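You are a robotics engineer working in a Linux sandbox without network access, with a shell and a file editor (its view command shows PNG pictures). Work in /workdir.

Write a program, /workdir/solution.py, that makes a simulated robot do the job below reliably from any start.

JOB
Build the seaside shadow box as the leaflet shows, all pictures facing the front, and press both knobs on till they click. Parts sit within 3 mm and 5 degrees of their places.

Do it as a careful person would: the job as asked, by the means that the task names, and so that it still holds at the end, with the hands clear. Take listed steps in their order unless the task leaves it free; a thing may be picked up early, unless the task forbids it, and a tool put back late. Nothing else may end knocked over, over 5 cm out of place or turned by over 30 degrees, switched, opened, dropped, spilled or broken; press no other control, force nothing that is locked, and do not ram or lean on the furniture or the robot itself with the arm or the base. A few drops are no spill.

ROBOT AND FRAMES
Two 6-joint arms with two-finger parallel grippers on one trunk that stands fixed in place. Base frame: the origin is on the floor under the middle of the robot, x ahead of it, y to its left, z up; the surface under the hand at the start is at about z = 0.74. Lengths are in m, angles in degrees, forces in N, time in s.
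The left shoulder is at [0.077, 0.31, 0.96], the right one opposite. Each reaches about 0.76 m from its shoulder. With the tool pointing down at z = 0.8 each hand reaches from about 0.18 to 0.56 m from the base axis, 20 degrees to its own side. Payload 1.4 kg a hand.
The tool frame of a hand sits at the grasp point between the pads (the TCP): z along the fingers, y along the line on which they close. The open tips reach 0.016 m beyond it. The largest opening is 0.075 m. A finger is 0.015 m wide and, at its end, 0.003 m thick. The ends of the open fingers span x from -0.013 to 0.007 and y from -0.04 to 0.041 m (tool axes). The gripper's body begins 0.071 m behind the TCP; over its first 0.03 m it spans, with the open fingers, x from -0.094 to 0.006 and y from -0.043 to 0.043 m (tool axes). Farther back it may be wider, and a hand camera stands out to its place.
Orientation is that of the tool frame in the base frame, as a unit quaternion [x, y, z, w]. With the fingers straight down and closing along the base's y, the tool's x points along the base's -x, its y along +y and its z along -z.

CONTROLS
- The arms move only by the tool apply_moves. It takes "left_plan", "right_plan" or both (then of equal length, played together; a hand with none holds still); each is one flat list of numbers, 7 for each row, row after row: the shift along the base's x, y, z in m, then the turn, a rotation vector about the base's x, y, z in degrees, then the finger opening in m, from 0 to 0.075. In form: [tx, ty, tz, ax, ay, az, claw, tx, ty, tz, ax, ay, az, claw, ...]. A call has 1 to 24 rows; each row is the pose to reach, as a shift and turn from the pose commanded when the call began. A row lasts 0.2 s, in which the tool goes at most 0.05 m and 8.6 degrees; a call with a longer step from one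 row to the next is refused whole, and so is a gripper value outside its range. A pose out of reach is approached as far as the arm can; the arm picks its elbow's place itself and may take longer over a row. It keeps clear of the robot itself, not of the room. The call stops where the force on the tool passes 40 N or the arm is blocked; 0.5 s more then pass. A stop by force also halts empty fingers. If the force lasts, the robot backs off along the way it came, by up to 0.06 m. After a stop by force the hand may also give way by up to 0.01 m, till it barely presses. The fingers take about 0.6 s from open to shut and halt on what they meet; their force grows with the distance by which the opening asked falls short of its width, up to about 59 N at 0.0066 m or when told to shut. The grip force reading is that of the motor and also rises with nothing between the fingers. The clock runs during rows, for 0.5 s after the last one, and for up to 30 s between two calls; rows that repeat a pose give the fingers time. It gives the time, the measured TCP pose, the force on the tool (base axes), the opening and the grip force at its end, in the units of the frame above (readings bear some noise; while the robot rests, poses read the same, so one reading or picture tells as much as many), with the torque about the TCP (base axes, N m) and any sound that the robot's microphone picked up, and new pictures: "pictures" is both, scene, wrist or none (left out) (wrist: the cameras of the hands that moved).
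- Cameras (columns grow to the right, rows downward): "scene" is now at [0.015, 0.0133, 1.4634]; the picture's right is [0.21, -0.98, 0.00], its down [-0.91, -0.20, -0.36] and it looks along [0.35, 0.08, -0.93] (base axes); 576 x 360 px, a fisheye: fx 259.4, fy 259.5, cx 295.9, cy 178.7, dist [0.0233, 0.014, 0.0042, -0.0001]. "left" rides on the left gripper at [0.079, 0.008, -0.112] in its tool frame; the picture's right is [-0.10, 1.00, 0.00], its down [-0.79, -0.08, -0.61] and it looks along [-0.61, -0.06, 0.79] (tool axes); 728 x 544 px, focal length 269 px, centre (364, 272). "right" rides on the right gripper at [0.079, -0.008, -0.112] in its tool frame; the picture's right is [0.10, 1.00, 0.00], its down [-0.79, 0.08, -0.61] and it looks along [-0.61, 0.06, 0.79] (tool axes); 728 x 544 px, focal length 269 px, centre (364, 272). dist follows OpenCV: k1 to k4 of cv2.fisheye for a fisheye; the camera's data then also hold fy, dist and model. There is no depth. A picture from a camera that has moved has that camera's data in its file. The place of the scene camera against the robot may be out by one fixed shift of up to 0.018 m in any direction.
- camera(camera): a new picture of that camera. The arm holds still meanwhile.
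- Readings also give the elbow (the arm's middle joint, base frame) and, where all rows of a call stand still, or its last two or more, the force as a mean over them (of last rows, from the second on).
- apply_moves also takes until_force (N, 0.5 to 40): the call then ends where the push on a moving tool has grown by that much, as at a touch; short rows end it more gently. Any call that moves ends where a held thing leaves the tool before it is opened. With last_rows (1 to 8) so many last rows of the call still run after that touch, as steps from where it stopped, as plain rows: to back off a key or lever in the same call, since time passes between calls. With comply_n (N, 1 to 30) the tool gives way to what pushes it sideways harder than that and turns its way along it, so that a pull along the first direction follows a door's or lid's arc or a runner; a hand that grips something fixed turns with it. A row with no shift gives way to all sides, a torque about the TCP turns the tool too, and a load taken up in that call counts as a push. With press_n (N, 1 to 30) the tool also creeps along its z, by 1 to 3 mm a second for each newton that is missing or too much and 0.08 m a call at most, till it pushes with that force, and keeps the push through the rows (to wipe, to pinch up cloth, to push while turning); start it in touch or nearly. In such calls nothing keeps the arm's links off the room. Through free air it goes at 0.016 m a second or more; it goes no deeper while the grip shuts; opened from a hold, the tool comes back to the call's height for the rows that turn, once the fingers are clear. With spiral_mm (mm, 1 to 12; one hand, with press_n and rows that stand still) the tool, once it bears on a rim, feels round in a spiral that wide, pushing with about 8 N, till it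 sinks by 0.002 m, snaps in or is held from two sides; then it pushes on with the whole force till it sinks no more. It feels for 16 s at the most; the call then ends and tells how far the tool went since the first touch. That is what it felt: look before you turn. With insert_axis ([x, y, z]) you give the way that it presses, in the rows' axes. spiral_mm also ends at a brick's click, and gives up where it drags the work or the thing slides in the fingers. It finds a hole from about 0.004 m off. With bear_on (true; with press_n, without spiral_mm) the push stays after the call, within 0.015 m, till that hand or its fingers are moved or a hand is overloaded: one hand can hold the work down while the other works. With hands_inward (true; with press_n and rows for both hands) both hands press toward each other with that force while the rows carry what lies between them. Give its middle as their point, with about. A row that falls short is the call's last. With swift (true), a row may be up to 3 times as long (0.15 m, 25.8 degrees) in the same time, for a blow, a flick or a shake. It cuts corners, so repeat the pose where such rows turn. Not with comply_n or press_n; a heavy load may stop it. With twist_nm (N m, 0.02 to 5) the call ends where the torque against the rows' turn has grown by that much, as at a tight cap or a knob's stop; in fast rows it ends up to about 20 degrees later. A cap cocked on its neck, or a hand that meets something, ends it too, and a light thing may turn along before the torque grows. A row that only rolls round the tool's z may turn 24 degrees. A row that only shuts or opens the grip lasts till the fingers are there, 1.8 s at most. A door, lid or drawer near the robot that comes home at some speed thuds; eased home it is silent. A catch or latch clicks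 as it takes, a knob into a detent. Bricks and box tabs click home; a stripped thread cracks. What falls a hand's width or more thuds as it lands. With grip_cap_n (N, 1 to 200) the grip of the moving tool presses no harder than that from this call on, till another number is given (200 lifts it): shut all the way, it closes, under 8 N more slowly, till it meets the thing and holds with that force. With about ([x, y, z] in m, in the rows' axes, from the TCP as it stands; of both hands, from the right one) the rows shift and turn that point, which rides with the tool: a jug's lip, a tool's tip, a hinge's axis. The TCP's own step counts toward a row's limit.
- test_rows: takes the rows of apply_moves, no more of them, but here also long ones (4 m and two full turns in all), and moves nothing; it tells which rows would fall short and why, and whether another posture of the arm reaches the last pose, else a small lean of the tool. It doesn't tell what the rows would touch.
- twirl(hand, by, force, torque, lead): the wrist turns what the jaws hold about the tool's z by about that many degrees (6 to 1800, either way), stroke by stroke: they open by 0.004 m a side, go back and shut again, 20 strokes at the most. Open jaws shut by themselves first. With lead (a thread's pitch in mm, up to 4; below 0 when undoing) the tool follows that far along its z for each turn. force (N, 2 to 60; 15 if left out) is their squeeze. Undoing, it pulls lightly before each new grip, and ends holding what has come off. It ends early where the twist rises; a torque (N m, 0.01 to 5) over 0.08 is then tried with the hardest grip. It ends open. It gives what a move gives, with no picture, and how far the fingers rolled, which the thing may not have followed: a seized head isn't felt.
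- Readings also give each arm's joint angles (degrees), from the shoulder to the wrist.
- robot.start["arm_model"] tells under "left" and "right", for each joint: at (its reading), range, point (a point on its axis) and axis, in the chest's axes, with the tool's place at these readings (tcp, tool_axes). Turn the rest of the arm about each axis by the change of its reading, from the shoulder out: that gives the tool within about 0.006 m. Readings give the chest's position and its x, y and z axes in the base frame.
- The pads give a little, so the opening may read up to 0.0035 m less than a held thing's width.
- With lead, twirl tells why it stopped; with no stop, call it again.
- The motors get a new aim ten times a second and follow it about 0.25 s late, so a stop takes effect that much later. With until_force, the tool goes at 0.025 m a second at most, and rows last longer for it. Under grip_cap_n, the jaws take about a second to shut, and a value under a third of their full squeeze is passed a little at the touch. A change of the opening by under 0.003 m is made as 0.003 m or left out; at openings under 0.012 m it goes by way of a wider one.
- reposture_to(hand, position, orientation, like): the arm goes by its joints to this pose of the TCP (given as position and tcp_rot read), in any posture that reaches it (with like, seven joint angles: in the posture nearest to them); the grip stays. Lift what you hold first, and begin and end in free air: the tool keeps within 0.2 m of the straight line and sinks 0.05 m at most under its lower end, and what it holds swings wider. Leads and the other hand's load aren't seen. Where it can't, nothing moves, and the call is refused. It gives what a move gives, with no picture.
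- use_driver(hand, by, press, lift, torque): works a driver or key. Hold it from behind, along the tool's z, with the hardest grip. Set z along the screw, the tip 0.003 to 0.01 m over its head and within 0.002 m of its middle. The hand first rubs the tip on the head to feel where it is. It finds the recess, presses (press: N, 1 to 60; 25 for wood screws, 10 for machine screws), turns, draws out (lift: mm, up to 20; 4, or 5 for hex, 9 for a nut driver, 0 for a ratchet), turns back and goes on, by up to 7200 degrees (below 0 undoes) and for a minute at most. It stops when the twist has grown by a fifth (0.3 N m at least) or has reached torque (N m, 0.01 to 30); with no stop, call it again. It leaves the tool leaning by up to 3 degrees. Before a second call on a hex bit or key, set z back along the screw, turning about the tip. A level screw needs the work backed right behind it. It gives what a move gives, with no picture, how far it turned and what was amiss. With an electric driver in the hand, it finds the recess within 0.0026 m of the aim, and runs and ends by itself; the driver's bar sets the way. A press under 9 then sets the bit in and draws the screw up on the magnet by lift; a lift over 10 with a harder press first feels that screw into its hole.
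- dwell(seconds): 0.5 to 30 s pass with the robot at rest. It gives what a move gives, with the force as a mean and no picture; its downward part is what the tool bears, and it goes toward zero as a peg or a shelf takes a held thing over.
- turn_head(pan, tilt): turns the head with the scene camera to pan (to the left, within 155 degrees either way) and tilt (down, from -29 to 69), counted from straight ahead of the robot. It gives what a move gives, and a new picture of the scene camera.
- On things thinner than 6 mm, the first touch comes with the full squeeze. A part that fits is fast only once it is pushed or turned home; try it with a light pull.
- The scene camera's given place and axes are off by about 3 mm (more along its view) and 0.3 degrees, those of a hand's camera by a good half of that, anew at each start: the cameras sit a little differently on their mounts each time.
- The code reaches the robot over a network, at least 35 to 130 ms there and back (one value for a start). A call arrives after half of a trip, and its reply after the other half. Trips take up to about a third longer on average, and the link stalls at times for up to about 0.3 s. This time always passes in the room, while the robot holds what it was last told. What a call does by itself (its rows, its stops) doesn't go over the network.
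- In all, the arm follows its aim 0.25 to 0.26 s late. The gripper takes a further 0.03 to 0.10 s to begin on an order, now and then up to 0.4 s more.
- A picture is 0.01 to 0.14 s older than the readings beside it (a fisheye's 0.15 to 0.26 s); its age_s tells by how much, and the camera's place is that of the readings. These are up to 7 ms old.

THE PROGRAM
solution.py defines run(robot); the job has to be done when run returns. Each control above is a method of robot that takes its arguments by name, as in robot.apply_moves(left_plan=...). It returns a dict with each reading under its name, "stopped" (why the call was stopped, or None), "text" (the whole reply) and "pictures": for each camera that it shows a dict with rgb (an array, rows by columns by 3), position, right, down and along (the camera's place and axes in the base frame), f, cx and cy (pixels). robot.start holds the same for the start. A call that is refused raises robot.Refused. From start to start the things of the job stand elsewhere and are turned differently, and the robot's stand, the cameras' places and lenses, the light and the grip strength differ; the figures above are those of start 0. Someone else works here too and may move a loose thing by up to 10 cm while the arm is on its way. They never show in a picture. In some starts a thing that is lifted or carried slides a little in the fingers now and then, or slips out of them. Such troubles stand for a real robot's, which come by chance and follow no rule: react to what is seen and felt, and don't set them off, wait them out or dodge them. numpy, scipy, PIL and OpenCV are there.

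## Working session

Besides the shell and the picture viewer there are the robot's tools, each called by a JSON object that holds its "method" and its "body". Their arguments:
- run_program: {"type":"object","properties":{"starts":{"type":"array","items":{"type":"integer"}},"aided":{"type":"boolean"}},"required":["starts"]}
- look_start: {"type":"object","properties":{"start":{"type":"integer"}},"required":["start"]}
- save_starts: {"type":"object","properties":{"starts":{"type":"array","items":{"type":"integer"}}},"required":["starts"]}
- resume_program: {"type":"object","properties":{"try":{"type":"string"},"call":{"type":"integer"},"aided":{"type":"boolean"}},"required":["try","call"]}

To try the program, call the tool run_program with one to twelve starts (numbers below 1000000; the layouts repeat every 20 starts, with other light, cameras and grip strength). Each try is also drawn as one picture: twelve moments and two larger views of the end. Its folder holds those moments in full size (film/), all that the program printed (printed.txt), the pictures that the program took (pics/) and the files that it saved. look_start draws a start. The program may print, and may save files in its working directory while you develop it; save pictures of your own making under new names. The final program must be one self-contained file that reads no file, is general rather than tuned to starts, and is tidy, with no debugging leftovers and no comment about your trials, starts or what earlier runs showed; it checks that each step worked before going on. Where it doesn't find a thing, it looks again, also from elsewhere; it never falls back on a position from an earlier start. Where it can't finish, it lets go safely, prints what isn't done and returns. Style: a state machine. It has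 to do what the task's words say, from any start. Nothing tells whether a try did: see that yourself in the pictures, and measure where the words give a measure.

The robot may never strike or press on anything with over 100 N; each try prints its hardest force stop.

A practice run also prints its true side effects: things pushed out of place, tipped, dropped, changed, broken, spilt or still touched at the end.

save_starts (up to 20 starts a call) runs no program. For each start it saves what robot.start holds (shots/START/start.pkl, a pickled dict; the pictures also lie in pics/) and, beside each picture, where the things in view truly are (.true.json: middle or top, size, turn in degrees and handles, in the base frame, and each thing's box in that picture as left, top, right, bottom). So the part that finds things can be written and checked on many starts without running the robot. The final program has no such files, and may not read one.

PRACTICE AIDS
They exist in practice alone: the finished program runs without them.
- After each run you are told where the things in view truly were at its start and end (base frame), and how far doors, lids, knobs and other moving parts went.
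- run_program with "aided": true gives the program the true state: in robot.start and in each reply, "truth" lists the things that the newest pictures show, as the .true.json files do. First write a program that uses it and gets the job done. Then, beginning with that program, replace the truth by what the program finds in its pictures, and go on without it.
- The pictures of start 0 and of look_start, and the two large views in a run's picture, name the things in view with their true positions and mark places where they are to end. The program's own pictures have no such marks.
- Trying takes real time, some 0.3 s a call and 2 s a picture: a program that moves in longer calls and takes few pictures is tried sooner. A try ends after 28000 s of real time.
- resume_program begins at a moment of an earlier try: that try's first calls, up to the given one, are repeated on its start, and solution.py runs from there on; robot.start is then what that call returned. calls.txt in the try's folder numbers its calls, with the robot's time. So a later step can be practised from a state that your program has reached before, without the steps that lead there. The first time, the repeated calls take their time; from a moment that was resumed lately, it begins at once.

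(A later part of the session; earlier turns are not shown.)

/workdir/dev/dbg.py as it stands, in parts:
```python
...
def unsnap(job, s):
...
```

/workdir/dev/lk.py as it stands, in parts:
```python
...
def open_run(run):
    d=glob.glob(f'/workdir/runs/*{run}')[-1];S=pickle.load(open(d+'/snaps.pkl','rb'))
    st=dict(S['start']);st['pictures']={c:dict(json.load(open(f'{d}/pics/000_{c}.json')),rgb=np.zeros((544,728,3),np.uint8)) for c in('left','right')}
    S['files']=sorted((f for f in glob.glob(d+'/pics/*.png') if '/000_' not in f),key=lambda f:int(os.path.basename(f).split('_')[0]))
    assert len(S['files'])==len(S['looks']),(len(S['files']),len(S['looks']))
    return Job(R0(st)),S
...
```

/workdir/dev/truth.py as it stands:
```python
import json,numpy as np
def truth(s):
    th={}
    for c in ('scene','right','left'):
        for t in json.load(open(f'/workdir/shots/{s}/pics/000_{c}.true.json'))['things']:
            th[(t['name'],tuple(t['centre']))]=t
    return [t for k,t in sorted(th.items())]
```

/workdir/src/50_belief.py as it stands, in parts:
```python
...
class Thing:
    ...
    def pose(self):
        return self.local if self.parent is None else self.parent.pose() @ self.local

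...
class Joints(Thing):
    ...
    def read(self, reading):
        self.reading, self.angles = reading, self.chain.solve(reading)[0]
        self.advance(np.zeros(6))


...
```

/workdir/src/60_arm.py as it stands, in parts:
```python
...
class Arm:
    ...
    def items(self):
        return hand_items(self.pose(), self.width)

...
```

View /workdir/v/a.png

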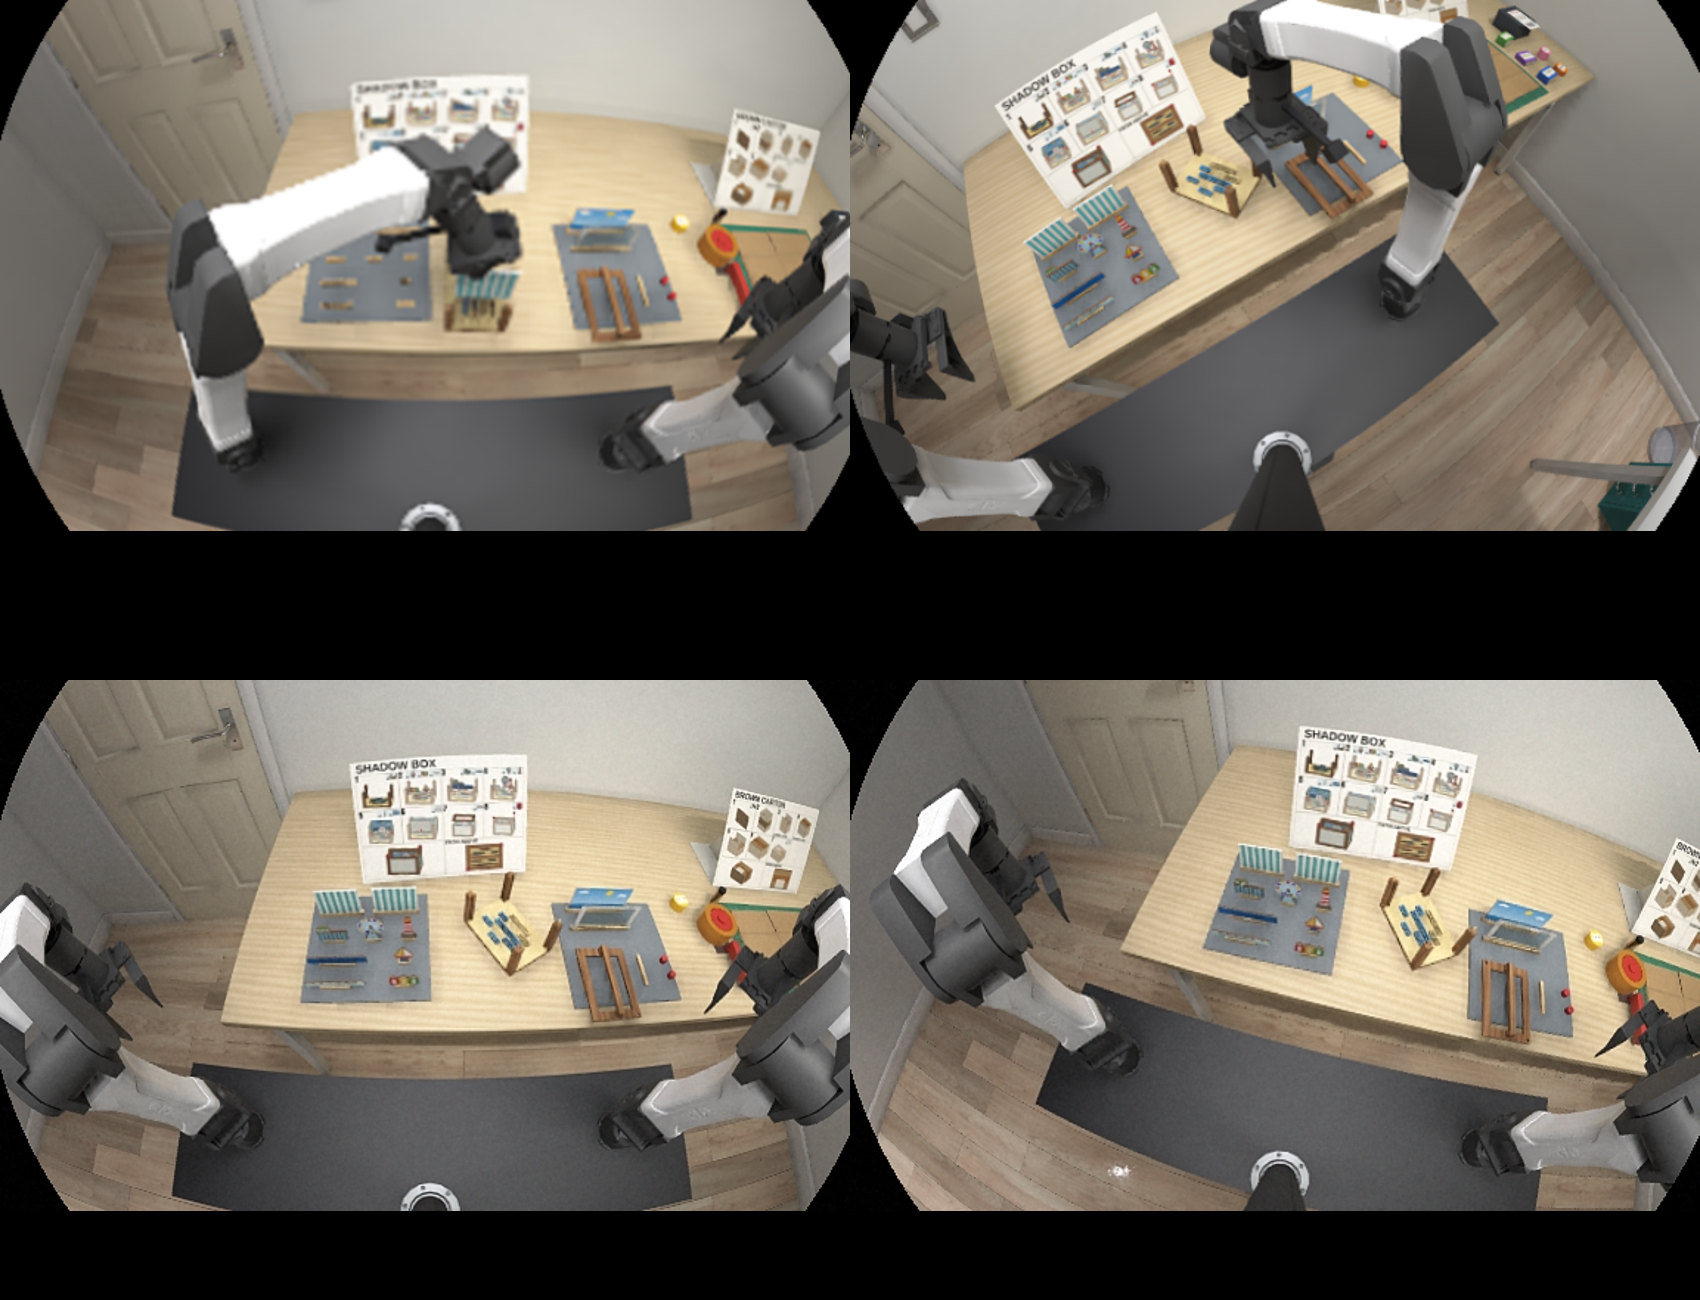

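```bash
cd /workdir && cat dev/load.py && python3 - <<'E'
import sys
sys.argv=['x']
src=open('dev/lk.py').read().split("if __name__")[0]
exec(src)
np.set_printoptions(precision=2,suppress=True,linewidth=200)
job,S=open_run('018_start6')
for s in S['states']:
    if 266<=s['call']<=360:
        unsnap(job,s);a=job.arms['left']
        print(s['call'],s['state'],a.joints.angles,a.pose()[:3,3],'sag',a.sag)
print(job.arms['left'].chain.limits, job.arms['left'].chain.points)
for k,d in enumerate(S['drives']):
    if d['side']=='left' and d['goal'][2]<45: print(k,d['n'],d['start'],d['goal'],d['end']-d['goal'],d['cmd']-d['goal'])
E
```

```text
import sys,pickle,time,glob,os
sys.path.insert(0,'/workdir');sys.path.insert(0,'/workdir/dev')
for f in sorted(glob.glob('/workdir/src/*.py')): exec(compile(open(f).read(),f,'exec'))
from mont import mont,zoom
from truth import truth
np.set_printoptions(precision=2,suppress=True,linewidth=200)
def overlay(P,cam,items,s=1):
    lens=P.lens.scaled(s);col,own,near=render(items,cam,lens,2)
    im=cv2.resize(P.rgb,(lens.width,lens.height),interpolation=cv2.INTER_CUBIC)
    e=cv2.Canny(col,30,60)>0;im[e]=(im[e]*0.35+np.array([0,255,0])*0.65).astype(np.uint8);return im
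def shot(s): return pickle.load(open(f'/workdir/shots/{s}/start.pkl','rb'))
266 inspect [ 46.41  56.46  29.48  78.95 100.96  46.08] [ 0.42 -0.05  0.93] sag [ 0.04 -0.2  -0.16  0.06  0.13  0.09]
268 choose [ 46.47  56.3   29.74  78.82 101.07  46.05] [ 0.42 -0.05  0.93] sag [ 0.04 -0.2  -0.16  0.06  0.13  0.09]
268 pick [ 46.47  56.3   29.74  78.82 101.07  46.05] [ 0.42 -0.05  0.93] sag [ 0.04 -0.2  -0.16  0.06  0.13  0.09]
282 recover [ 17.69  61.39  45.61  58.42  63.39 -65.27] [0.57 0.11 0.83] sag [ 0.01 -0.19  0.2  -0.78  0.43 -0.44]
286 survey [ 17.83  63.13  31.92  71.45  63.71 -65.59] [0.57 0.11 0.87] sag [ 0.01 -0.31  0.14 -0.66  0.43 -0.44]
291 choose [-57.87  -5.94 107.08  73.52  91.05  -1.18] [0.18 0.48 0.99] sag [ 0.03 -0.19  0.03 -0.59  0.32 -0.32]
291 pick [-57.87  -5.94 107.08  73.52  91.05  -1.18] [0.18 0.48 0.99] sag [ 0.03 -0.19  0.03 -0.59  0.32 -0.32]
304 choose [ 17.54  62.22  37.84  63.98  62.69 -65.31] [0.58 0.11 0.86] sag [-0.01 -0.15 -0.06 -0.43  0.15 -0.11]
304 carry [ 17.54  62.22  37.84  63.98  62.69 -65.31] [0.58 0.11 0.86] sag [-0.01 -0.15 -0.06 -0.43  0.15 -0.11]
310 insert [ 51.83  24.81  78.4   48.11  72.25 -33.92] [ 0.34 -0.06  0.96] sag [-0.05 -0.24  0.06 -0.55  0.03 -0.08]
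331 release [ 51.81  30.19 101.16  19.28  71.64 -33.7 ] [ 0.33 -0.06  0.83] sag [-0.07 -0.3   0.18 -0.35 -0.   -0.  ]
333 inspect [ 51.76  26.36  96.58  27.25  71.71 -33.88] [ 0.33 -0.06  0.88] sag [-0.07 -0.23  0.24 -0.34 -0.   -0.  ]
335 choose [ 51.83  26.35  96.6   27.06  71.72 -33.75] [ 0.33 -0.06  0.88] sag [-0.07 -0.23  0.24 -0.34 -0.   -0.  ]
335 pick [ 51.83  26.35  96.6   27.06  71.72 -33.75] [ 0.33 -0.06  0.88] sag [-0.07 -0.23  0.24 -0.34 -0.   -0.  ]
346 choose [ -0.57  54.18  56.87  62.45  47.08 -85.08] [0.57 0.23 0.85] sag [-0.03 -0.24 -0.12 -0.03 -0.02 -0.02]
346 carry [ -0.57  54.18  56.87  62.45  47.08 -85.08] [0.57 0.23 0.85] sag [-0.03 -0.24 -0.12 -0.03 -0.02 -0.02]
347 recover [ 29.18  60.94  24.57  69.59  55.53 -51.45] [ 0.53 -0.02  0.94] sag [-0.03 -0.24 -0.12 -0.03 -0.02 -0.02]
349 survey [ 29.06  60.44  26.74  69.22  55.46 -51.45] [ 0.52 -0.01  0.93] sag [-0.03 -0.24 -0.12 -0.03 -0.02 -0.02]
350 recover [ 28.55  61.24  25.41  71.94  54.33 -51.84] [ 0.52 -0.01  0.93] sag [-0.03 -0.24 -0.12 -0.03 -0.02 -0.02]
352 survey [ 28.6   61.48  26.44  71.28  54.5  -51.85] [ 0.52 -0.01  0.92] sag [-0.03 -0.24 -0.12 -0.03 -0.02 -0.02]
353 recover [ 28.4   58.9   26.03  72.27  54.67 -51.86] [ 0.52 -0.01  0.95] sag [-0.03 -0.24 -0.12 -0.03 -0.02 -0.02]
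355 survey [ 28.47  59.12  26.8   72.86  54.72 -51.8 ] [ 0.51 -0.    0.94] sag [-0.03 -0.24 -0.12 -0.03 -0.02 -0.02]
360 choose [-58.61  -5.75 105.99  74.67  90.1   -1.46] [0.18 0.48 0.99] sag [ 0.09 -0.12  0.   -0.15  0.1   0.1 ]
360 carry [-58.61  -5.75 105.99  74.67  90.1   -1.46] [0.18 0.48 0.99] sag [ 0.09 -0.12  0.   -0.15  0.1   0.1 ]
[[-148.  173.]
 [ -88.  118.]
 [   2.  175.]
 [ -88.   88.]
 [   2.  178.]
 [-118.  118.]] [[0.06 0.3  0.92]
 [0.08 0.31 0.96]
 [0.1  0.32 1.22]
 [0.33 0.42 1.21]
 [0.37 0.44 1.13]
 [0.33 0.42 1.1 ]]
6 25 [18.78 35.58 62.53 75.43 90.71  9.18] [ 45.73  50.22  43.89  59.5   90.2  109.94] [-0.07 -0.04 -0.34  0.03 -0.21 -0.1 ] [ 0.08  0.55 -0.31 -0.01 -0.21  0.24]
22 36 [  9.4   18.52 126.9   24.07  61.27 -74.74] [ 56.41  55.83  40.5   60.65 114.16  53.01] [ 0.06 -0.33  1.31 -0.76 -0.33 -0.01] [ 0.15 -0.58  0.31 -0.36  0.12  0.23]
24 1 [ 56.54  55.68  41.51  60.09 114.03  53.06] [ 56.16  55.14  41.51  59.59 114.03  52.86] [ 0.09  0.27 -0.43  0.21 -0.08  0.05] [-0.11 -0.45 -0.06 -0.2   0.04 -0.13]
31 20 [ 56.21  58.13  63.11  34.68 113.82  52.82] [ 56.2   53.85  44.12  57.94 113.82  52.81] [-0.03 -0.1   0.98 -1.15  0.11 -0.12] [-0.01  0.74 -0.11  0.03  0.12  0.  ]
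36 28 [ 38.87  32.11 101.76  32.64  80.04 -45.72] [ 53.85  58.79  34.42  73.34 101.5   53.98] [-0.11  1.17 -0.52  0.3   0.11 -0.03] [ 0.08 -0.68  0.4  -0.4   0.32  0.12]
40 1 [ 53.85  59.64  34.54  73.45 101.69  53.94] [ 54.07  57.19  37.46  71.13 101.69  53.68] [-0.13 -0.28  0.93 -0.62 -0.18 -0.28] [ 0.13 -0.84  0.56 -0.51  0.04 -0.3 ]
46 17 [ 54.02  58.25  58.69  49.02 101.66  53.94] [ 54.01  56.4   39.41  70.15 101.65  53.93] [-0.09 -0.13  0.23 -0.36  0.08 -0.24] [ 0.01  0.62 -0.26  0.16  0.19  0.07]
53 29 [ 28.38  33.32  99.12  27.49  65.23 -54.09] [ 51.74  58.87  35.43  61.12 112.63  48.5 ] [-0.13 -0.14 -0.15 -0.08 -0.34 -0.13] [ 0.16  0.48 -0.25  0.12  0.29  0.28]
60 16 [ 51.66  58.64  58.37  37.58 112.25  48.23] [ 51.65  56.5   40.78  57.3  112.25  48.22] [ 0.   -0.66  1.01 -0.86  0.07  0.01] [ 0.05  0.69 -0.14  0.02  0.17  0.08]
64 35 [ 13.32  28.49 109.02  33.94  76.49 -71.93] [ 50.57  58.35  35.24  71.81 101.59  50.35] [ 0.02  0.58 -0.21  0.22 -0.25 -0.14] [ 0.17 -0.81  0.54 -0.58  0.32  0.28]
65 1 [ 50.66  58.82  34.6   72.14 101.59  50.31] [ 51.05  58.97  34.6   73.27 103.03  50.46] [-0.06 -0.03  0.53 -0.16 -0.07  0.08] [ 0.16  0.51  0.2  -0.05  0.42  0.33]
76 18 [ 50.85  57.76  60.6   45.88 102.51  50.48] [ 50.83  55.18  41.27  67.78 102.51  50.46] [-0.01 -0.83  1.71 -1.32  0.1  -0.19] [-0.01  0.65 -0.21  0.16  0.17  0.06]
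95 29 [ 25.49  44.15  74.9   42.17  64.35 -56.69] [ 48.07  51.02  39.46  63.56 111.37  44.73] [-0.03 -0.46  1.45 -0.96 -0.33  0.05] [-0.08  0.72 -0.45  0.18 -0.21 -0.1 ]
96 1 [ 48.1   50.81  40.43  62.9  111.25  44.78] [ 48.1   53.42  35.52  66.18 112.17  45.27] [-0.   -0.58  1.02 -0.8  -0.29 -0.01] [ 0.07  0.88 -0.58  0.31  0.36  0.34]
105 20 [ 47.98  52.68  63.85  38.35 111.13  45.1 ] [ 47.96  53.56  34.76  66.54 111.13  45.08] [-0.1  -0.19  0.5  -0.59 -0.12 -0.12] [ 0.06  0.93 -0.72  0.45  0.23 -0.  ]
111 26 [ 22.    42.56  73.21  53.96  76.84 -62.75] [ 46.39  53.69  34.61  76.21 101.02  46.08] [-0.06 -0.62  1.09 -1.03  0.01 -0.29] [ 0.2   0.7  -0.55  0.23  0.38  0.18]
129 17 [ 46.5   53.09  59.19  52.87 101.05  46.07] [ 46.48  56.38  29.92  78.84 101.05  46.05] [-0.08  0.08 -0.44  0.11 -0.08  0.03] [ 0.05  0.79 -0.68  0.39  0.13  0.1 ]
130 29 [ 46.47  56.3   29.74  78.82 101.07  46.05] [ 17.49  59.88  39.42  64.97  62.46 -65.46] [ 0.08  1.81 -2.07  2.29  0.24  0.04] [-0.15 -1.16  0.2  -0.22 -0.17 -0.25]
131 1 [ 17.66  61.14  38.13  66.6   62.7  -65.2 ] [ 17.34  63.5   38.13  68.73  62.51 -65.51] [-0.   -0.32  0.71 -0.54 -0.23  0.01] [-0.18  0.68 -0.04  0.25 -0.26 -0.27]
132 1 [ 17.34  63.18  38.84  68.2   62.28 -65.49] [ 17.34  63.18  37.99  68.2   62.5  -65.49] [ 0.07  0.06 -0.39 -0.03  0.05  0.18] [ 0.01 -0.22 -0.44  0.07  0.41  0.06]
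133 7 [ 17.41  63.23  37.6   68.17  62.55 -65.31] [ 17.35  64.03  44.75  60.65  62.5  -65.57] [-0.   -0.24 -1.11  2.76 -0.19  0.09] [-0.18  0.78  0.44 -0.23  0.16 -0.24]
134 1 [ 17.46  63.61  44.06  63.01  62.29 -65.33] [ 17.46  62.3   44.06  58.41  62.78 -65.33] [ 0.02  0.74  0.02  4.2  -0.32  0.41] [ 0.01 -1.15  0.2  -0.35  0.39  0.05]
135 1 [ 17.48  63.04  44.08  62.61  62.46 -64.91] [ 17.48  62.33  44.08  58.4   62.81 -65.44] [ 0.04  0.07  0.33  3.42 -0.21  0.48] [ 0.01 -1.27  0.2  -0.47  0.52 -0.3 ]
136 1 [ 17.52  62.4   44.41  61.82  62.6  -64.96] [ 17.52  62.19  44.41  58.14  62.91 -65.41] [ 0.04  0.24 -0.04  3.78 -0.25  0.46] [ 0.01 -1.29  0.2  -0.59  0.6  -0.43]
137 1 [ 17.55  62.43  44.37  61.92  62.65 -64.95] [ 17.55  62.2   44.37  58.17  63.01 -65.38] [-0.01  0.03 -0.43  3.67 -0.18  0.41] [ 0.01 -1.36  0.2  -0.71  0.7  -0.55]
138 1 [ 17.54  62.22  43.94  61.84  62.83 -64.97] [ 17.54  62.44  43.94  58.51  62.97 -65.43] [ 0.07 -0.3   0.98  2.11 -0.02  0.42] [ 0.01  0.63  0.2  -0.83  0.77 -0.67]
139 1 [ 17.61  62.14  44.92  60.62  62.95 -65.  ] [ 17.61  61.93  44.92  57.76  63.17 -65.33] [ 0.03 -0.31  0.31  2.92 -0.09  0.04] [ 0.01 -1.28  0.2  -0.95  0.78 -0.79]
140 11 [ 17.72  61.19  45.89  59.15  63.37 -65.34] [ 17.71  62.62  31.72  71.89  63.37 -65.36] [ 0.12  0.51  0.2  -0.44  0.35 -0.24] [ 0.02  0.78 -0.21 -0.47  0.43 -0.43]
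143 35 [-57.87  -5.94 107.08  73.52  91.05  -1.18] [ 17.24  60.74  38.25  65.49  62.36 -65.42] [ 0.15  1.24 -0.19  0.28  0.22 -0.46] [ 0.21 -1.08  0.39 -0.89 -0.04 -0.69]
144 6 [ 17.49  61.27  38.47  65.05  62.61 -65.78] [ 17.47  62.54  43.54  58.97  62.47 -65.53] [ 0.06  0.07  0.71 -0.83  0.24  0.06] [ 0.    0.62  0.47 -0.97 -0.12  0.12]
145 1 [ 17.6   62.46  44.48  57.91  62.68 -65.38] [ 17.6   62.11  44.48  57.91  62.68 -65.38] [-0.08 -0.57  0.2  -0.52  0.14 -0.11] [-0.02 -1.25 -0.03 -0.55  0.19 -0.22]
146 1 [ 17.52  61.54  44.68  57.39  62.82 -65.48] [ 17.52  62.    44.68  57.86  62.5  -65.48] [-0.02 -0.04 -0.   -0.16  0.08 -0.34] [-0.02  0.67 -0.03 -0.29 -0.22 -0.22]
147 1 [ 17.51  61.95  44.68  57.7   62.58 -65.82] [ 17.51  61.95  44.68  57.93  62.58 -65.52] [-0.03 -0.05 -0.09 -0.08 -0.01 -0.33] [-0.02 -0.2  -0.03 -0.22  0.16  0.09]
148 1 [ 17.47  61.91  44.58  57.86  62.57 -65.85] [ 17.47  62.09  44.58  57.86  62.31 -65.41] [ 0.   -0.06  0.52 -0.51  0.04 -0.02] [-0.02  0.69 -0.03 -0.48 -0.25  0.22]
150 1 [ 17.51  61.67  44.72  57.75  62.48 -65.33] [ 17.51  62.01  44.72  57.75  62.48 -65.33] [-0.   -0.02  0.09 -0.35  0.14 -0.04] [-0.02  0.74 -0.03 -0.55  0.15 -0.12]
151 8 [ 17.47  62.04  44.8   57.6   62.48 -65.36] [ 17.46  62.16  37.75  64.54  62.48 -65.37] [ 0.08  0.06  0.1  -0.55  0.21  0.06] [-0.01  0.75 -0.38 -0.28  0.15 -0.11]
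180 36 [-58.61  -5.75 105.99  74.67  90.1   -1.46] [ 35.37  49.45  43.02  53.24  56.56 -42.17] [ 0.14 -0.79  0.76  0.61  0.08  0.05] [ 0.18  0.69 -0.38 -0.43 -0.25 -0.21]
182 1 [ 35.67  48.65  43.75  53.71  56.84 -41.95] [ 35.98  51.29  38.87  57.04  57.99 -42.45] [ 0.05 -0.9   1.3   0.07  0.05  0.05] [ 0.12  0.85 -0.52  0.03  0.43 -0.23]
183 1 [ 36.04  50.39  40.17  57.11  58.04 -42.4 ] [ 36.04  51.4   38.67  57.11  58.04 -42.53] [ 0.01 -0.31  0.33  0.31 -0.08 -0.13] [ 0.03  1.01 -0.64 -0.29  0.06 -0.25]
184 1 [ 36.05  51.08  39.    57.41  57.96 -42.66] [ 36.05  51.62  38.18  57.41  58.15 -42.42] [ 0.02 -0.24  0.17  0.33  0.07  0.22] [ 0.03  1.13 -0.74 -0.29  0.41  0.41]
```

```bash
cd /workdir && python3 - <<'E'
import sys
sys.argv=['x']
src=open('dev/lk.py').read().split("if __name__")[0]
exec(src)
np.set_printoptions(precision=2,suppress=True,linewidth=200)
job,S=open_run('018_start6')
for n in range(85,94): print(n,{k:v.get('age_s') for k,v in S['looks'][n]['shot'].items()}, S['files'][n])
print(S['looks'][89]['shot'])
E
grep -hE "look#" runs/018_start*/log.txt runs/017*/log.txt runs/016*/log.txt | awk '{n=gsub(/\//,"/",$0); if (n>=2) print}' | cut -c1-200 | head -30; awk '$1>=440' runs/018_start6/log.txt | grep -n "back knob" | head -3
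```

```text
85 {'right': 0.04} /workdir/runs/018_start6/pics/301_right.png
86 {'left': 0.031} /workdir/runs/018_start6/pics/302_left.png
87 {'right': 0.013} /workdir/runs/018_start6/pics/306_right.png
88 {'left': 0.017} /workdir/runs/018_start6/pics/307_left.png
89 {'left': 0.032} /workdir/runs/018_start6/pics/310_left.png
90 {'left': 0.044} /workdir/runs/018_start6/pics/314_left.png
91 {'scene': 0.168} /workdir/runs/018_start6/pics/331_scene.png
92 {'left': 0.016} /workdir/runs/018_start6/pics/334_left.png
93 {'left': 0.044} /workdir/runs/018_start6/pics/336_left.png
{'left': {'position': array([0.56, 0.22, 0.93]), 'right': array([ 1.  , -0.01,  0.08]), 'down': array([-0.08, -0.38,  0.92]), 'along': array([ 0.02, -0.93, -0.38]), 'f': 269.3, 'cx': 364.0, 'cy': 272.0, 'age_s': 0.032}}
 533  953   look#138R box  500:0.55:0.43/500:0.56:0.43/500:0.55:0.43 d2.8 (-0.4 0.7 -0.0)(0.2 0.0 -0.2) err(2 4 -0) y0.2 t0/0 BAD:boat 74:0.19,pier 165:0.32,big wheel 500:0.04,pane 355:0.06
 588 1047   look#152R box  500:0.55:0.64/500:0.57:0.64 d2.7 (0.7 0.8 0.3)(0.2 -0.0 0.1) err(2 4 -0) y0.4 t0/0 BAD:boat 140:0.14,pier 166:0.31,big wheel 500:0.03
 518  878   look#135R box  500:0.55:0.78/500:0.55:0.78/500:0.55:0.78 d2.6 (-0.0 -0.1 0.4)(-0.1 -0.1 -0.0) err(-2 -2 -0) y-0.1 t0/0 BAD:panel board 303:0.38,pane 318:0.14
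 576 1080   look#151L box  500:0.41:0.73/500:0.41:0.73/500:0.41:0.72 d9.3 (-0.1 0.8 0.9)(-0.5 0.0 -0.1) err(3 0 -1) y-0.5 t0/0 
 596 1127   look#157L box  500:0.49:0.68/500:0.51:0.69/500:0.49:0.70 d2.7 (-1.1 0.8 -0.3)(-0.3 -0.0 -0.1) err(3 0 -1) y-0.5 t0/0 
 598 1133   look#158R box  500:0.13:0.10/500:0.73:0.64 d1.2 (-2.7 11.2 6.0)(1.5 0.8 -0.3) err(3 0 -1) y-0.4 t0/0 BAD:boat 58:0.12,wave 279:0.29,pier 313:0.24,lighthouse 89:0.09
 600 1141   look#159L box  500:0.37:0.63/500:0.42:0.63 d2.7 (1.3 -1.3 1.4)(-0.5 -0.0 -0.1) err(3 0 -1) y-0.5 t0/0 BAD:boat 500:0.28
 604 1154   look#161L box  500:0.55:0.58/500:0.49:0.57/500:0.50:0.59 d2.9 (-2.0 -0.1 -0.8)(-0.2 0.1 -0.2) err(3 0 -1) y-0.5 t0/0 BAD:panel board 85:0.36,boat 461:0.12,lighthouse 500:0.33
 623 1190   look#165R box LOST 500:0.40:0.74/500:0.24:0.72 d1.9 (0.0 0.0 0.0)(0.0 0.0 0.0) err(2 0 -1) y-0.6 t0/0 BAD:box 500:0.24
 627 1200   look#167R box  500:0.54:0.62/500:0.54:0.67/500:0.55:0.70 d2.3 (-1.0 1.5 1.6)(0.4 0.3 -0.0) err(2 0 -1) y-0.5 t0/0 BAD:wave 76:0.18,pier 140:0.08,lighthouse 95:0.09,big wheel 135:0.10
 664 1266   look#175R box  500:0.50:0.50/500:0.59:0.52 d1.9 (-0.1 -1.9 0.7)(-0.3 0.2 -0.1) err(2 1 -0) y-0.5 t0/0 BAD:boat 485:0.05,wave 500:0.28,pier 500:0.21,lighthouse 500:0.12,big wheel 500:0.17,t
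  78  160   look#21L box  500:0.09:0.63/500:0.93:0.97 d2.9 (-11.1 11.5 -11.3)(2.3 2.0 -0.3) err(1 2 -0) y-0.4 t0/0 
  85  184   look#25L box  500:0.10:0.09/500:0.94:0.96 d0.4 (11.0 -12.7 14.8)(-2.3 -1.9 0.0) err(1 2 -0) y-0.4 t0/0 
 271  501   look#89L cutout board  500:0.04:0.07/500:0.87:0.85 d3.4 (-11.7 -29.0 -14.4)(-5.9 2.3 0.0) err(2 3 -1) y0.2 t0/0 
 275  506   look#90L cutout board  500:0.04:0.08/500:0.84:0.78 d2.3 (6.9 19.5 10.8)(4.0 -1.5 0.0) err(2 3 -1) y0.2 t0/0 
 479  826   look#134R panel board  500:0.54:0.80/500:0.54:0.79/500:0.99:0.85 d1.1 (1.0 -1.7 0.1)(0.0 -0.0 -0.2) err(1 1 -0) y-0.4 t0/0 
 577  988   look#152R box  500:0.54:0.66/500:0.53:0.66/500:0.55:0.64 d2.1 (-0.2 0.4 -0.6)(0.1 0.1 -0.1) err(1 3 0) y0.1 t0/0 BAD:panel board 461:0.31,pier 148:0.29,big wheel 86:0.13,pane 282:0.23
 582  996   look#153R box  500:0.52:0.64/500:0.55:0.66 d0.9 (1.1 -1.3 0.0)(-0.1 -0.1 -0.1) err(1 3 0) y0.1 t0/0 BAD:pier 153:0.33,lighthouse 52:0.40,big wheel 114:0.19,pane 278:0.25
127: 542  931 STATE pick back knob x0 lean0 yaw-150
130: 545  936     spot back knob 138:1.00 d1.0 (-0.2 0.8 -0.4)(0.0 -0.0 -0.0) err(1 1 -1) y-23.0 t0/0 => 
134: 547  937     spot back knob 160:1.00 d0.9 (0.0 0.4 -0.3)(0.0 -0.0 -0.0) err(1 1 -1) y-23.0 t0/0 => grep: runs/017*/log.txt: No such file or directory
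grep: runs/016*/log.txt: No such file or directory
```

```bash
cd /workdir && n=$(grep -n "STATE pick front knob" runs/018_start6/log.txt | head -1 | cut -d: -f1); sed -n "$n,\$p" runs/018_start6/log.txt | cut -c1-200 | head -120
```

```text
 508  881 STATE pick front knob x0 lean0 yaw-150
 510  885   reach right (0.397 -0.566 0.796) (0.4 1.0 -1.9)(0.5 0.4 0.1) q (-35 46 83 48 88 -64) off (0.4 -0.1 -0.0 3.0 2.4 -0.7) w36.3
 511  886   look#140R panel board  500:0.61:0.72 d2.6 (2.4 -1.4 -1.3)(-0.0 -0.7 -0.1) err(1 2 -0) y-0.2 t0/0 BAD:right side panel 334:0.32
 511  886     spot front knob 135:1.00 d0.7 (1.1 -0.1 -0.3)(0.0 -0.0 0.0) err(2 0 -1) y-34.0 t0/0 => 
 511  886   settle 0 (-0.3 -0.2 -2.3)(-0.0 0.8 -0.0) -> (-0.3 -0.2 -2.3)(-0.0 0.8 -0.0)
 512  888   glide (-0.7 1.3 -1.5)(0.6 0.3 -0.2) w36.3 F(0.1 0.2 0.8) T(0.04 0.03 -0.01)
 513  889   look#141R panel board  500:0.94:0.76 d1.1 (-0.1 -0.3 0.7)(-0.0 -0.3 0.1) err(1 2 -0) y-0.2 t0/0 
 513  889     spot front knob 161:1.00 d0.8 (0.3 0.9 -0.2)(0.0 -0.0 0.0) err(2 1 -1) y-34.0 t0/0 => 
 517  892   settle 4 (0.3 2.3 -2.7)(0.4 0.5 -0.1) -> (0.1 -0.1 -0.7)(-0.5 0.3 0.1)
 518  893   jaws 16.8 (0.1 -0.6 -0.1)(0.1 -0.1 0.1) F(-0.4 0.3 0.0) T(-0.04 0.01 -0.03)
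 519  894   glide (-0.6 0.5 1.2)(0.2 0.1 -0.1) w16.8 F(0.5 0.0 -1.7) T(-0.02 -0.04 0.00)
 519  894 STATE carry front knob 
 521  902   reach right (0.330 -0.137 0.897) (0.5 -0.7 -1.3)(1.0 0.0 -0.1) q (23 10 111 56 88 83) off (0.4 -0.0 -0.1 3.2 2.1 -0.6) w16.8
 522  903   look#142R box  500:0.84:0.76 d3.6 (-2.2 2.9 -0.6)(0.5 0.2 0.1) err(3 3 -0) y0.2 t0/0 BAD:big wheel 399:0.22,pane 294:0.10
 523  904   look#143R box  500:0.84:0.76 d0.3 (0.0 -0.0 -0.0)(0.0 -0.0 -0.0) err(3 3 -0) y0.2 t0/0 BAD:big wheel 399:0.23,pane 293:0.10
 523  904     spot front knob 84:1.00 d5.0 (0.6 0.4 -2.1)(-0.1 0.4 -0.3) err(3 1 -4) y-35.1 t1/1 => (1.7 2.2 28.1)(-0.8 -0.8 -0.3)
 523  904 STATE insert front knob in hand (-1.0 0.0 2.9)(-0.0 0.7 0.2) eyes 1
 524  905   settle 1 (-2.5 -1.1 -4.4)(1.1 0.3 0.3) -> (-0.0 0.2 -1.9)(0.3 0.0 0.0)
 525  906   glide (0.2 -0.4 -0.2)(0.5 -0.1 -0.1) w16.8 F(1.1 0.5 1.8) T(-0.02 -0.02 0.02)
 525  906   settle 0 (0.3 -0.2 -1.2)(0.5 -0.1 -0.1) -> (0.3 -0.2 -1.2)(0.5 -0.1 -0.1)
 526  907   look#144R box  500:0.88:0.77 d1.0 (-0.2 0.1 -0.1)(0.1 0.1 -0.0) err(3 3 -0) y0.2 t0/0 BAD:big wheel 422:0.22,pane 290:0.12
 526  907     spot front knob 85:0.93 d0.6 (-0.2 -0.1 0.2)(-0.1 0.4 -0.1) err(3 1 -4) y-34.7 t1/1 => (-0.4 0.2 16.2)(-0.6 0.2 0.1)
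 529  910   settle 3 (0.3 -0.4 -2.5)(0.4 -0.4 -0.1) -> (0.5 -0.2 -0.7)(0.9 -0.4 1.2)
 530  910    down (0.5 0.7 7.4)(-0.2 0.3 -0.1) F(1.0 0.4 0.1) T(0.03 0.01 -0.01)
 531  915    push (2, 0.6) (2.5 -0.2 4.2)(-0.2 -0.5 -0.2) F(-0.9 -0.6 0.2) T(-0.03 0.00 -0.01)
 532  916    down (0.8 -0.0 -1.3)(-0.6 -0.7 0.0) F(-1.9 -2.6 0.8) T(0.02 0.02 0.01)
 533  917    relax (1.3 -0.0 -0.2)(-0.8 -0.7 0.0) F(-1.0 -0.9 -1.2) T(0.01 -0.01 -0.05)
 533  917   lowered (0, 0) h-0.2
 534  918   look#145R box  500:0.89:0.75 d2.7 (-0.3 -0.2 0.3)(0.0 0.1 -0.0) err(2 2 0) y0.3 t0/0 BAD:big wheel 500:0.20,pane 302:0.17
 534  918     spot front knob 83:1.00 d1.1 (0.1 0.0 -0.1)(-0.0 -0.1 -0.1) err(3 1 -4) y-34.8 t1/2 => (1.3 0.7 -0.6)(-0.7 -1.0 -0.1)
 534  918 STATE press front knob 
 535  920    push (8, 0) (2.8 0.6 -3.0)(-0.6 -1.3 -0.1) F(-1.2 -0.3 7.7) T(-0.01 0.00 -0.01)
 536  922    push (13, 0) (3.6 0.5 -3.7)(-0.9 -1.7 -0.1) F(-1.2 -0.7 11.4) T(-0.05 0.02 0.02)
 537  924    TEXT ['heard: snap']
 537  924    push (18, 0) (3.0 0.4 -5.3)(-0.8 -1.6 -0.1) F(-1.3 -0.5 15.8) T(0.09 0.00 -0.01)
 538  927    push (1,) (1.6 0.1 -2.8)(-0.9 -1.2 -0.0) F(-0.6 -0.7 -1.3) T(0.09 -0.10 0.00)
 539  928    relax (1.4 0.2 -2.8)(-1.0 -1.1 -0.0) F(-1.1 0.2 -2.0) T(0.14 -0.10 -0.03)
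 539  928 STATE release front knob 
 540  929   jaws 26.7 (0.1 -0.5 -0.1)(0.2 -0.1 -0.1) F(-0.2 -0.3 -0.9) T(0.02 -0.03 0.03)
 541  930   glide (0.1 -0.1 -2.4)(-0.3 -0.0 0.2) w26.7 F(-0.8 0.2 -0.3) T(-0.03 -0.03 0.03)
 541  930 STATE inspect front knob 
 542  931   look#146R box  500:0.88:0.78 d2.3 (0.2 0.4 0.2)(0.0 -0.0 0.0) err(2 2 0) y0.3 t0/0 BAD:big wheel 389:0.23,pane 287:0.10
 542  931     spot front knob 135:1.00 d1.5 (0.3 0.4 -0.4)(-0.3 -0.0 -0.0) err(3 2 -1) y-34.7 t0/0 => (0.3 0.3 -0.4)(-0.3 -0.0 -0.0)
 542  931 STATE pick back knob x0 lean0 yaw-150
 544  935   reach right (0.440 -0.557 0.796) (0.0 1.7 -2.1)(0.7 0.2 -0.1) q (-31 53 70 54 88 -60) off (0.4 -0.0 -0.1 3.1 2.4 -0.6) w35.6
 545  936   look#147R panel board  500:0.90:0.81 d3.0 (3.1 -1.0 0.5)(-0.2 -0.7 -0.2) err(1 2 -0) y-0.1 t0/0 
 545  936     spot back knob 138:1.00 d1.0 (-0.2 0.8 -0.4)(0.0 -0.0 -0.0) err(1 1 -1) y-23.0 t0/0 => 
 545  936   settle 0 (-1.7 1.2 -0.8)(0.3 0.7 -0.3) -> (-1.7 1.2 -0.8)(0.3 0.7 -0.3)
 546  937   glide (0.5 0.2 0.2)(0.4 -0.0 0.2) w35.6 F(-1.2 1.1 1.1) T(0.03 0.03 -0.03)
 547  937   look#148R panel board  500:0.93:0.83 d1.2 (0.2 -0.1 -0.2)(-0.2 -0.1 0.0) err(1 1 -0) y-0.2 t0/0 
 547  937     spot back knob 160:1.00 d0.9 (0.0 0.4 -0.3)(0.0 -0.0 -0.0) err(1 1 -1) y-23.0 t0/0 => 
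 550  939   settle 3 (0.8 0.5 -2.4)(0.5 0.2 0.2) -> (-0.1 0.3 0.7)(0.6 0.3 -0.1)
 551  940   jaws 16.8 (0.9 1.7 0.2)(-0.2 0.2 -0.0) F(1.9 -0.8 0.7) T(0.03 -0.03 0.01)
 552  942   glide (-0.2 -1.2 1.8)(-0.1 0.1 0.0) w16.8 F(1.2 -0.5 -1.3) T(0.03 -0.04 0.03)
 552  942 STATE carry back knob 
 554  948   reach right (0.487 -0.024 0.896) (-1.5 -0.6 0.3)(0.1 0.3 0.1) q (37 50 53 74 88 -113) off (0.4 0.0 -0.1 3.2 2.1 -0.6) w16.8
 555  950   look#149R box  500:0.56:0.69 d2.8 (1.5 2.0 0.3)(0.3 -0.2 0.1) err(2 3 0) y0.2 t0/0 BAD:pier 156:0.32,lighthouse 48:0.19,big wheel 163:0.05,pane 230:0.17
 556  951   look#150R box  500:0.57:0.68 d0.3 (0.0 0.0 0.0)(-0.0 0.0 -0.0) err(2 3 0) y0.2 t0/0 BAD:pier 157:0.33,lighthouse 49:0.19,big wheel 167:0.06,pane 232:0.19
 556  951     spot back knob 81:0.68 d5.1 (0.9 0.5 -1.5)(0.5 -1.8 -0.1) err(2 2 -4) y-22.0 t2/0 => (0.4 3.3 25.5)(0.8 -2.0 -0.1)
 556  951 STATE insert back knob in hand (-1.7 -0.0 0.6)(0.3 -1.7 0.2) eyes 1
 558  953   settle 2 (-2.0 -2.7 -1.8)(0.3 2.1 0.1) -> (-0.0 -0.8 2.2)(-0.0 0.3 0.1)
 559  954   glide (-1.1 -3.8 6.2)(-0.6 0.4 0.0) w16.8 F(3.1 1.3 -0.7) T(-0.01 -0.02 0.02)
 562  956   settle 3 (-1.2 -4.0 5.2)(-0.6 0.4 0.0) -> (-0.8 -2.7 4.1)(-0.2 0.4 -0.1)
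 563  957   look#151R box  500:0.55:0.68 d1.1 (-0.7 0.0 -0.1)(0.0 0.1 0.0) err(2 3 0) y0.2 t0/0 BAD:pier 155:0.33,lighthouse 53:0.31,big wheel 102:0.29,pane 264:0.24
 563  957     spot back knob 81:0.66 d0.9 (-0.0 -0.1 0.0)(-0.4 0.1 -0.1) err(2 2 -4) y-21.9 t0/2 => (-2.0 2.4 11.3)(-0.1 -0.3 -0.1)
 569  962   settle 6 (0.5 -3.0 2.4)(0.3 0.2 0.1) -> (-0.7 -0.9 2.5)(0.3 0.0 -0.4)
 570  963    down (-0.4 2.0 4.9)(0.2 -0.1 0.1) F(0.7 0.4 1.6) T(0.04 0.05 0.04)
 571  964    down (-0.3 1.9 4.3)(0.2 -0.1 0.1) F(1.4 1.4 5.1) T(-0.01 0.08 0.04)
 572  966    push (3, 0.0) (0.3 2.6 3.7)(0.3 -0.1 0.1) F(-0.4 -0.5 5.2) T(0.01 0.03 0.04)
 573  971    push (5, 1.0) (-0.0 3.2 3.0)(0.7 0.1 0.1) F(-2.6 -2.5 5.6) T(-0.01 -0.02 0.00)
 574  976    push (8, 1.5) (0.6 3.1 2.4)(0.5 0.1 0.2) F(-1.2 -1.0 9.2) T(0.00 0.04 0.01)
 575  981    push (11, 1.5) (0.8 3.6 1.4)(0.7 0.1 0.2) F(-1.2 -1.1 11.3) T(-0.05 0.05 -0.02)
 576  984    relax (-0.6 2.1 5.0)(0.1 0.3 0.3) F(2.3 1.3 2.6) T(-0.08 0.04 -0.03)
 576  984   lowered (0, 0) h5.0
 577  988   seek box True (0.408 -0.080 0.740) 1 err(1 3 -1) y0.1 t0/0
 577  988   look#152R box  500:0.54:0.66/500:0.53:0.66/500:0.55:0.64 d2.1 (-0.2 0.4 -0.6)(0.1 0.1 -0.1) err(1 3 0) y0.1 t0/0 BAD:panel board 461:0.31,pier 148:0.29,big wheel 86:0.13,pane 282:0.23
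 577  988     spot back knob 82:0.56 d1.3 (-0.3 -0.2 0.2)(-0.5 0.4 -0.0) err(1 2 -4) y-21.6 t1/2 => (-1.5 2.2 6.0)(-0.5 0.8 0.3)
 578  992   glide (-1.7 -2.6 4.5)(-0.7 0.0 0.1) w16.8 F(0.3 0.1 -1.2) T(-0.01 -0.05 -0.03)
 581  994   settle 3 (-1.5 -5.5 3.3)(-0.7 -0.9 -0.2) -> (-1.9 -2.8 3.7)(-0.6 -0.1 0.0)
 582  996   look#153R box  500:0.52:0.64/500:0.55:0.66 d0.9 (1.1 -1.3 0.0)(-0.1 -0.1 -0.1) err(1 3 0) y0.1 t0/0 BAD:pier 153:0.33,lighthouse 52:0.40,big wheel 114:0.19,pane 278:0.25
 582  996     spot back knob 81:0.62 d0.9 (0.1 0.0 -0.0)(-0.4 -0.1 0.0) err(1 2 -4) y-21.9 t0/2 => (0.3 3.6 11.1)(0.2 0.0 0.0)
 588 1002   settle 6 (-2.1 -3.0 2.6)(-0.2 0.1 -0.0) -> (-1.3 -1.9 2.5)(0.1 -0.7 -0.4)
 589 1003    down (1.1 1.5 4.2)(-0.0 0.5 -0.3) F(-5.4 -5.8 -0.2) T(0.01 -0.03 0.05)
 590 1004    down (0.6 0.5 -2.4)(0.2 -0.1 -0.1) F(-0.6 -0.5 1.7) T(-0.05 0.06 -0.03)
 591 1005    relax (0.9 0.8 -1.9)(0.3 -0.0 0.1) F(-0.5 0.2 0.8) T(0.00 0.03 0.02)
 591 1005   lowered (0, 0) h-1.9
 592 1006   look#154R box  500:0.59:0.70 d2.1 (-0.3 -0.3 0.0)(0.1 0.1 -0.1) err(1 3 0) y0.1 t0/0 BAD:pier 163:0.39,big wheel 93:0.19,pane 291:0.33
 592 1006     spot back knob 80:0.64 d1.3 (-0.1 -0.0 0.6)(0.3 -1.1 0.1) err(2 2 -3) y-21.6 t1/2 => (0.5 0.7 -1.0)(0.4 -1.2 0.3)
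 592 1006 STATE press back knob 
 593 1010    push (8, 0) (2.4 1.5 -4.5)(0.5 -1.4 0.2) F(0.0 0.5 9.5) T(-0.03 0.04 -0.03)
 594 1013    push (13, 0) (2.5 1.8 -5.8)(0.8 -1.5 0.4) F(1.0 0.8 15.5) T(-0.01 0.02 -0.05)
 595 1016    push (18, 0) (2.4 2.5 -7.5)(0.9 -1.7 0.3) F(-2.2 -1.0 18.4) T(-0.02 -0.06 -0.03)
 596 1024    push (22, 1.5) (2.8 3.9 -9.7)(1.2 -1.7 0.3) F(-0.3 0.2 22.1) T(-0.05 -0.01 -0.02)
 597 1027    push (26, 0) (3.2 4.2 -11.0)(1.6 -1.7 0.5) F(-1.9 -1.4 25.1) T(-0.01 -0.08 -0.02)
 598 1033    push (1,) (1.3 1.3 -2.1)(0.3 -1.2 0.4) F(-3.8 -2.4 0.6) T(0.02 -0.02 -0.02)
 599 1034    relax (1.6 0.8 -1.7)(-0.1 -1.2 0.5) F(-2.7 -0.7 1.1) T(0.01 -0.02 0.00)
 599 1034 TROUBLE the back knob does not click
 599 1034 STATE recover back knob 
 600 1036   jaws 12.9 (2.0 0.7 0.5)(-0.0 0.4 -0.1) F(0.4 0.1 -0.1) T(0.00 -0.01 0.01)
 601 1038   jaws 16.8 (0.1 -0.2 -0.2)(0.0 -0.0 0.0) F(-1.3 -1.1 0.5) T(-0.01 -0.05 0.03)
 601 1038 STATE insert back knob in hand (-1.3 0.0 -0.1)(1.6 -1.9 0.2) eyes 1
 602 1039    relax (1.3 0.2 -1.1)(-0.3 -1.1 0.5) F(1.7 3.1 0.3) T(-0.01 -0.01 -0.02)
 602 1039   lowered (0, 0) h-1.1
 603 1040   look#155R box  500:0.57:0.69 d2.0 (-0.3 0.7 0.2)(0.0 0.0 0.1) err(1 3 0) y0.1 t0/0 BAD:pier 156:0.35,lighthouse 43:0.39,big wheel 87:0.21,pane 293:0.31
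 603 1040     spot back knob 81:0.68 d1.4 (0.0 0.1 0.3)(0.0 -0.9 0.1) err(1 2 -2) y-21.3 t2/1 => (0.3 0.8 -0.7)(-0.2 -2.2 0.6)
 603 1040 STATE press back knob 
 604 1044    push (8, 0) (1.8 2.3 -4.5)(0.0 -2.3 0.5) F(-1.5 -0.8 8.8) T(-0.03 0.01 -0.04)
 605 1046    push (13, 0) (1.6 2.0 -5.9)(0.0 -2.5 0.5) F(1.1 1.2 15.2) T(-0.05 0.10 -0.07)
 606 1049    push (18, 0) (1.5 2.6 -7.4)(0.2 -2.5 0.6) F(-0.2 -0.0 18.5) T(-0.09 0.07 -0.01)
 607 1056    push (22, 1.5) (1.6 4.2 -9.5)(0.8 -2.6 0.6) F(-0.7 -0.7 22.1) T(-0.04 0.02 -0.04)
 608 1059    push (26, 0) (2.1 4.4 -11.0)(0.9 -2.6 0.7) F(-1.0 -0.3 25.1) T(-0.07 0.02 -0.03)
 609 1066    push (1,) (0.6 1.1 -1.9)(-0.4 -2.1 0.6) F(-3.4 -2.5 0.4) T(-0.03 0.00 -0.01)
 610 1067    relax (0.7 0.4 -1.4)(-0.6 -2.0 0.8) F(-0.2 -0.7 0.9) T(0.00 0.03 0.00)
 610 1067 TROUBLE the back knob does not click
 610 1067 STATE recover back knob 
 611 1069   jaws 12.9 (0.1 0.1 -0.0)(0.0 -0.0 -0.0) F(-0.2 0.2 -0.2) T(-0.01 -0.04 0.03)
 612 1071   jaws 16.8 (0.0 0.1 0.0)(-0.0 -0.0 0.0) F(-0.7 -0.1 1.0) T(0.01 0.03 -0.01)
 612 1071 STATE insert back knob in hand (-1.3 0.1 -0.4)(2.0 -2.7 0.1) eyes 1
 613 1072    relax (0.6 0.3 -1.2)(-0.6 -2.0 0.8) F(0.4 1.4 1.2) T(0.05 0.00 -0.02)
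 613 1072   lowered (0, 0) h-1.2
```

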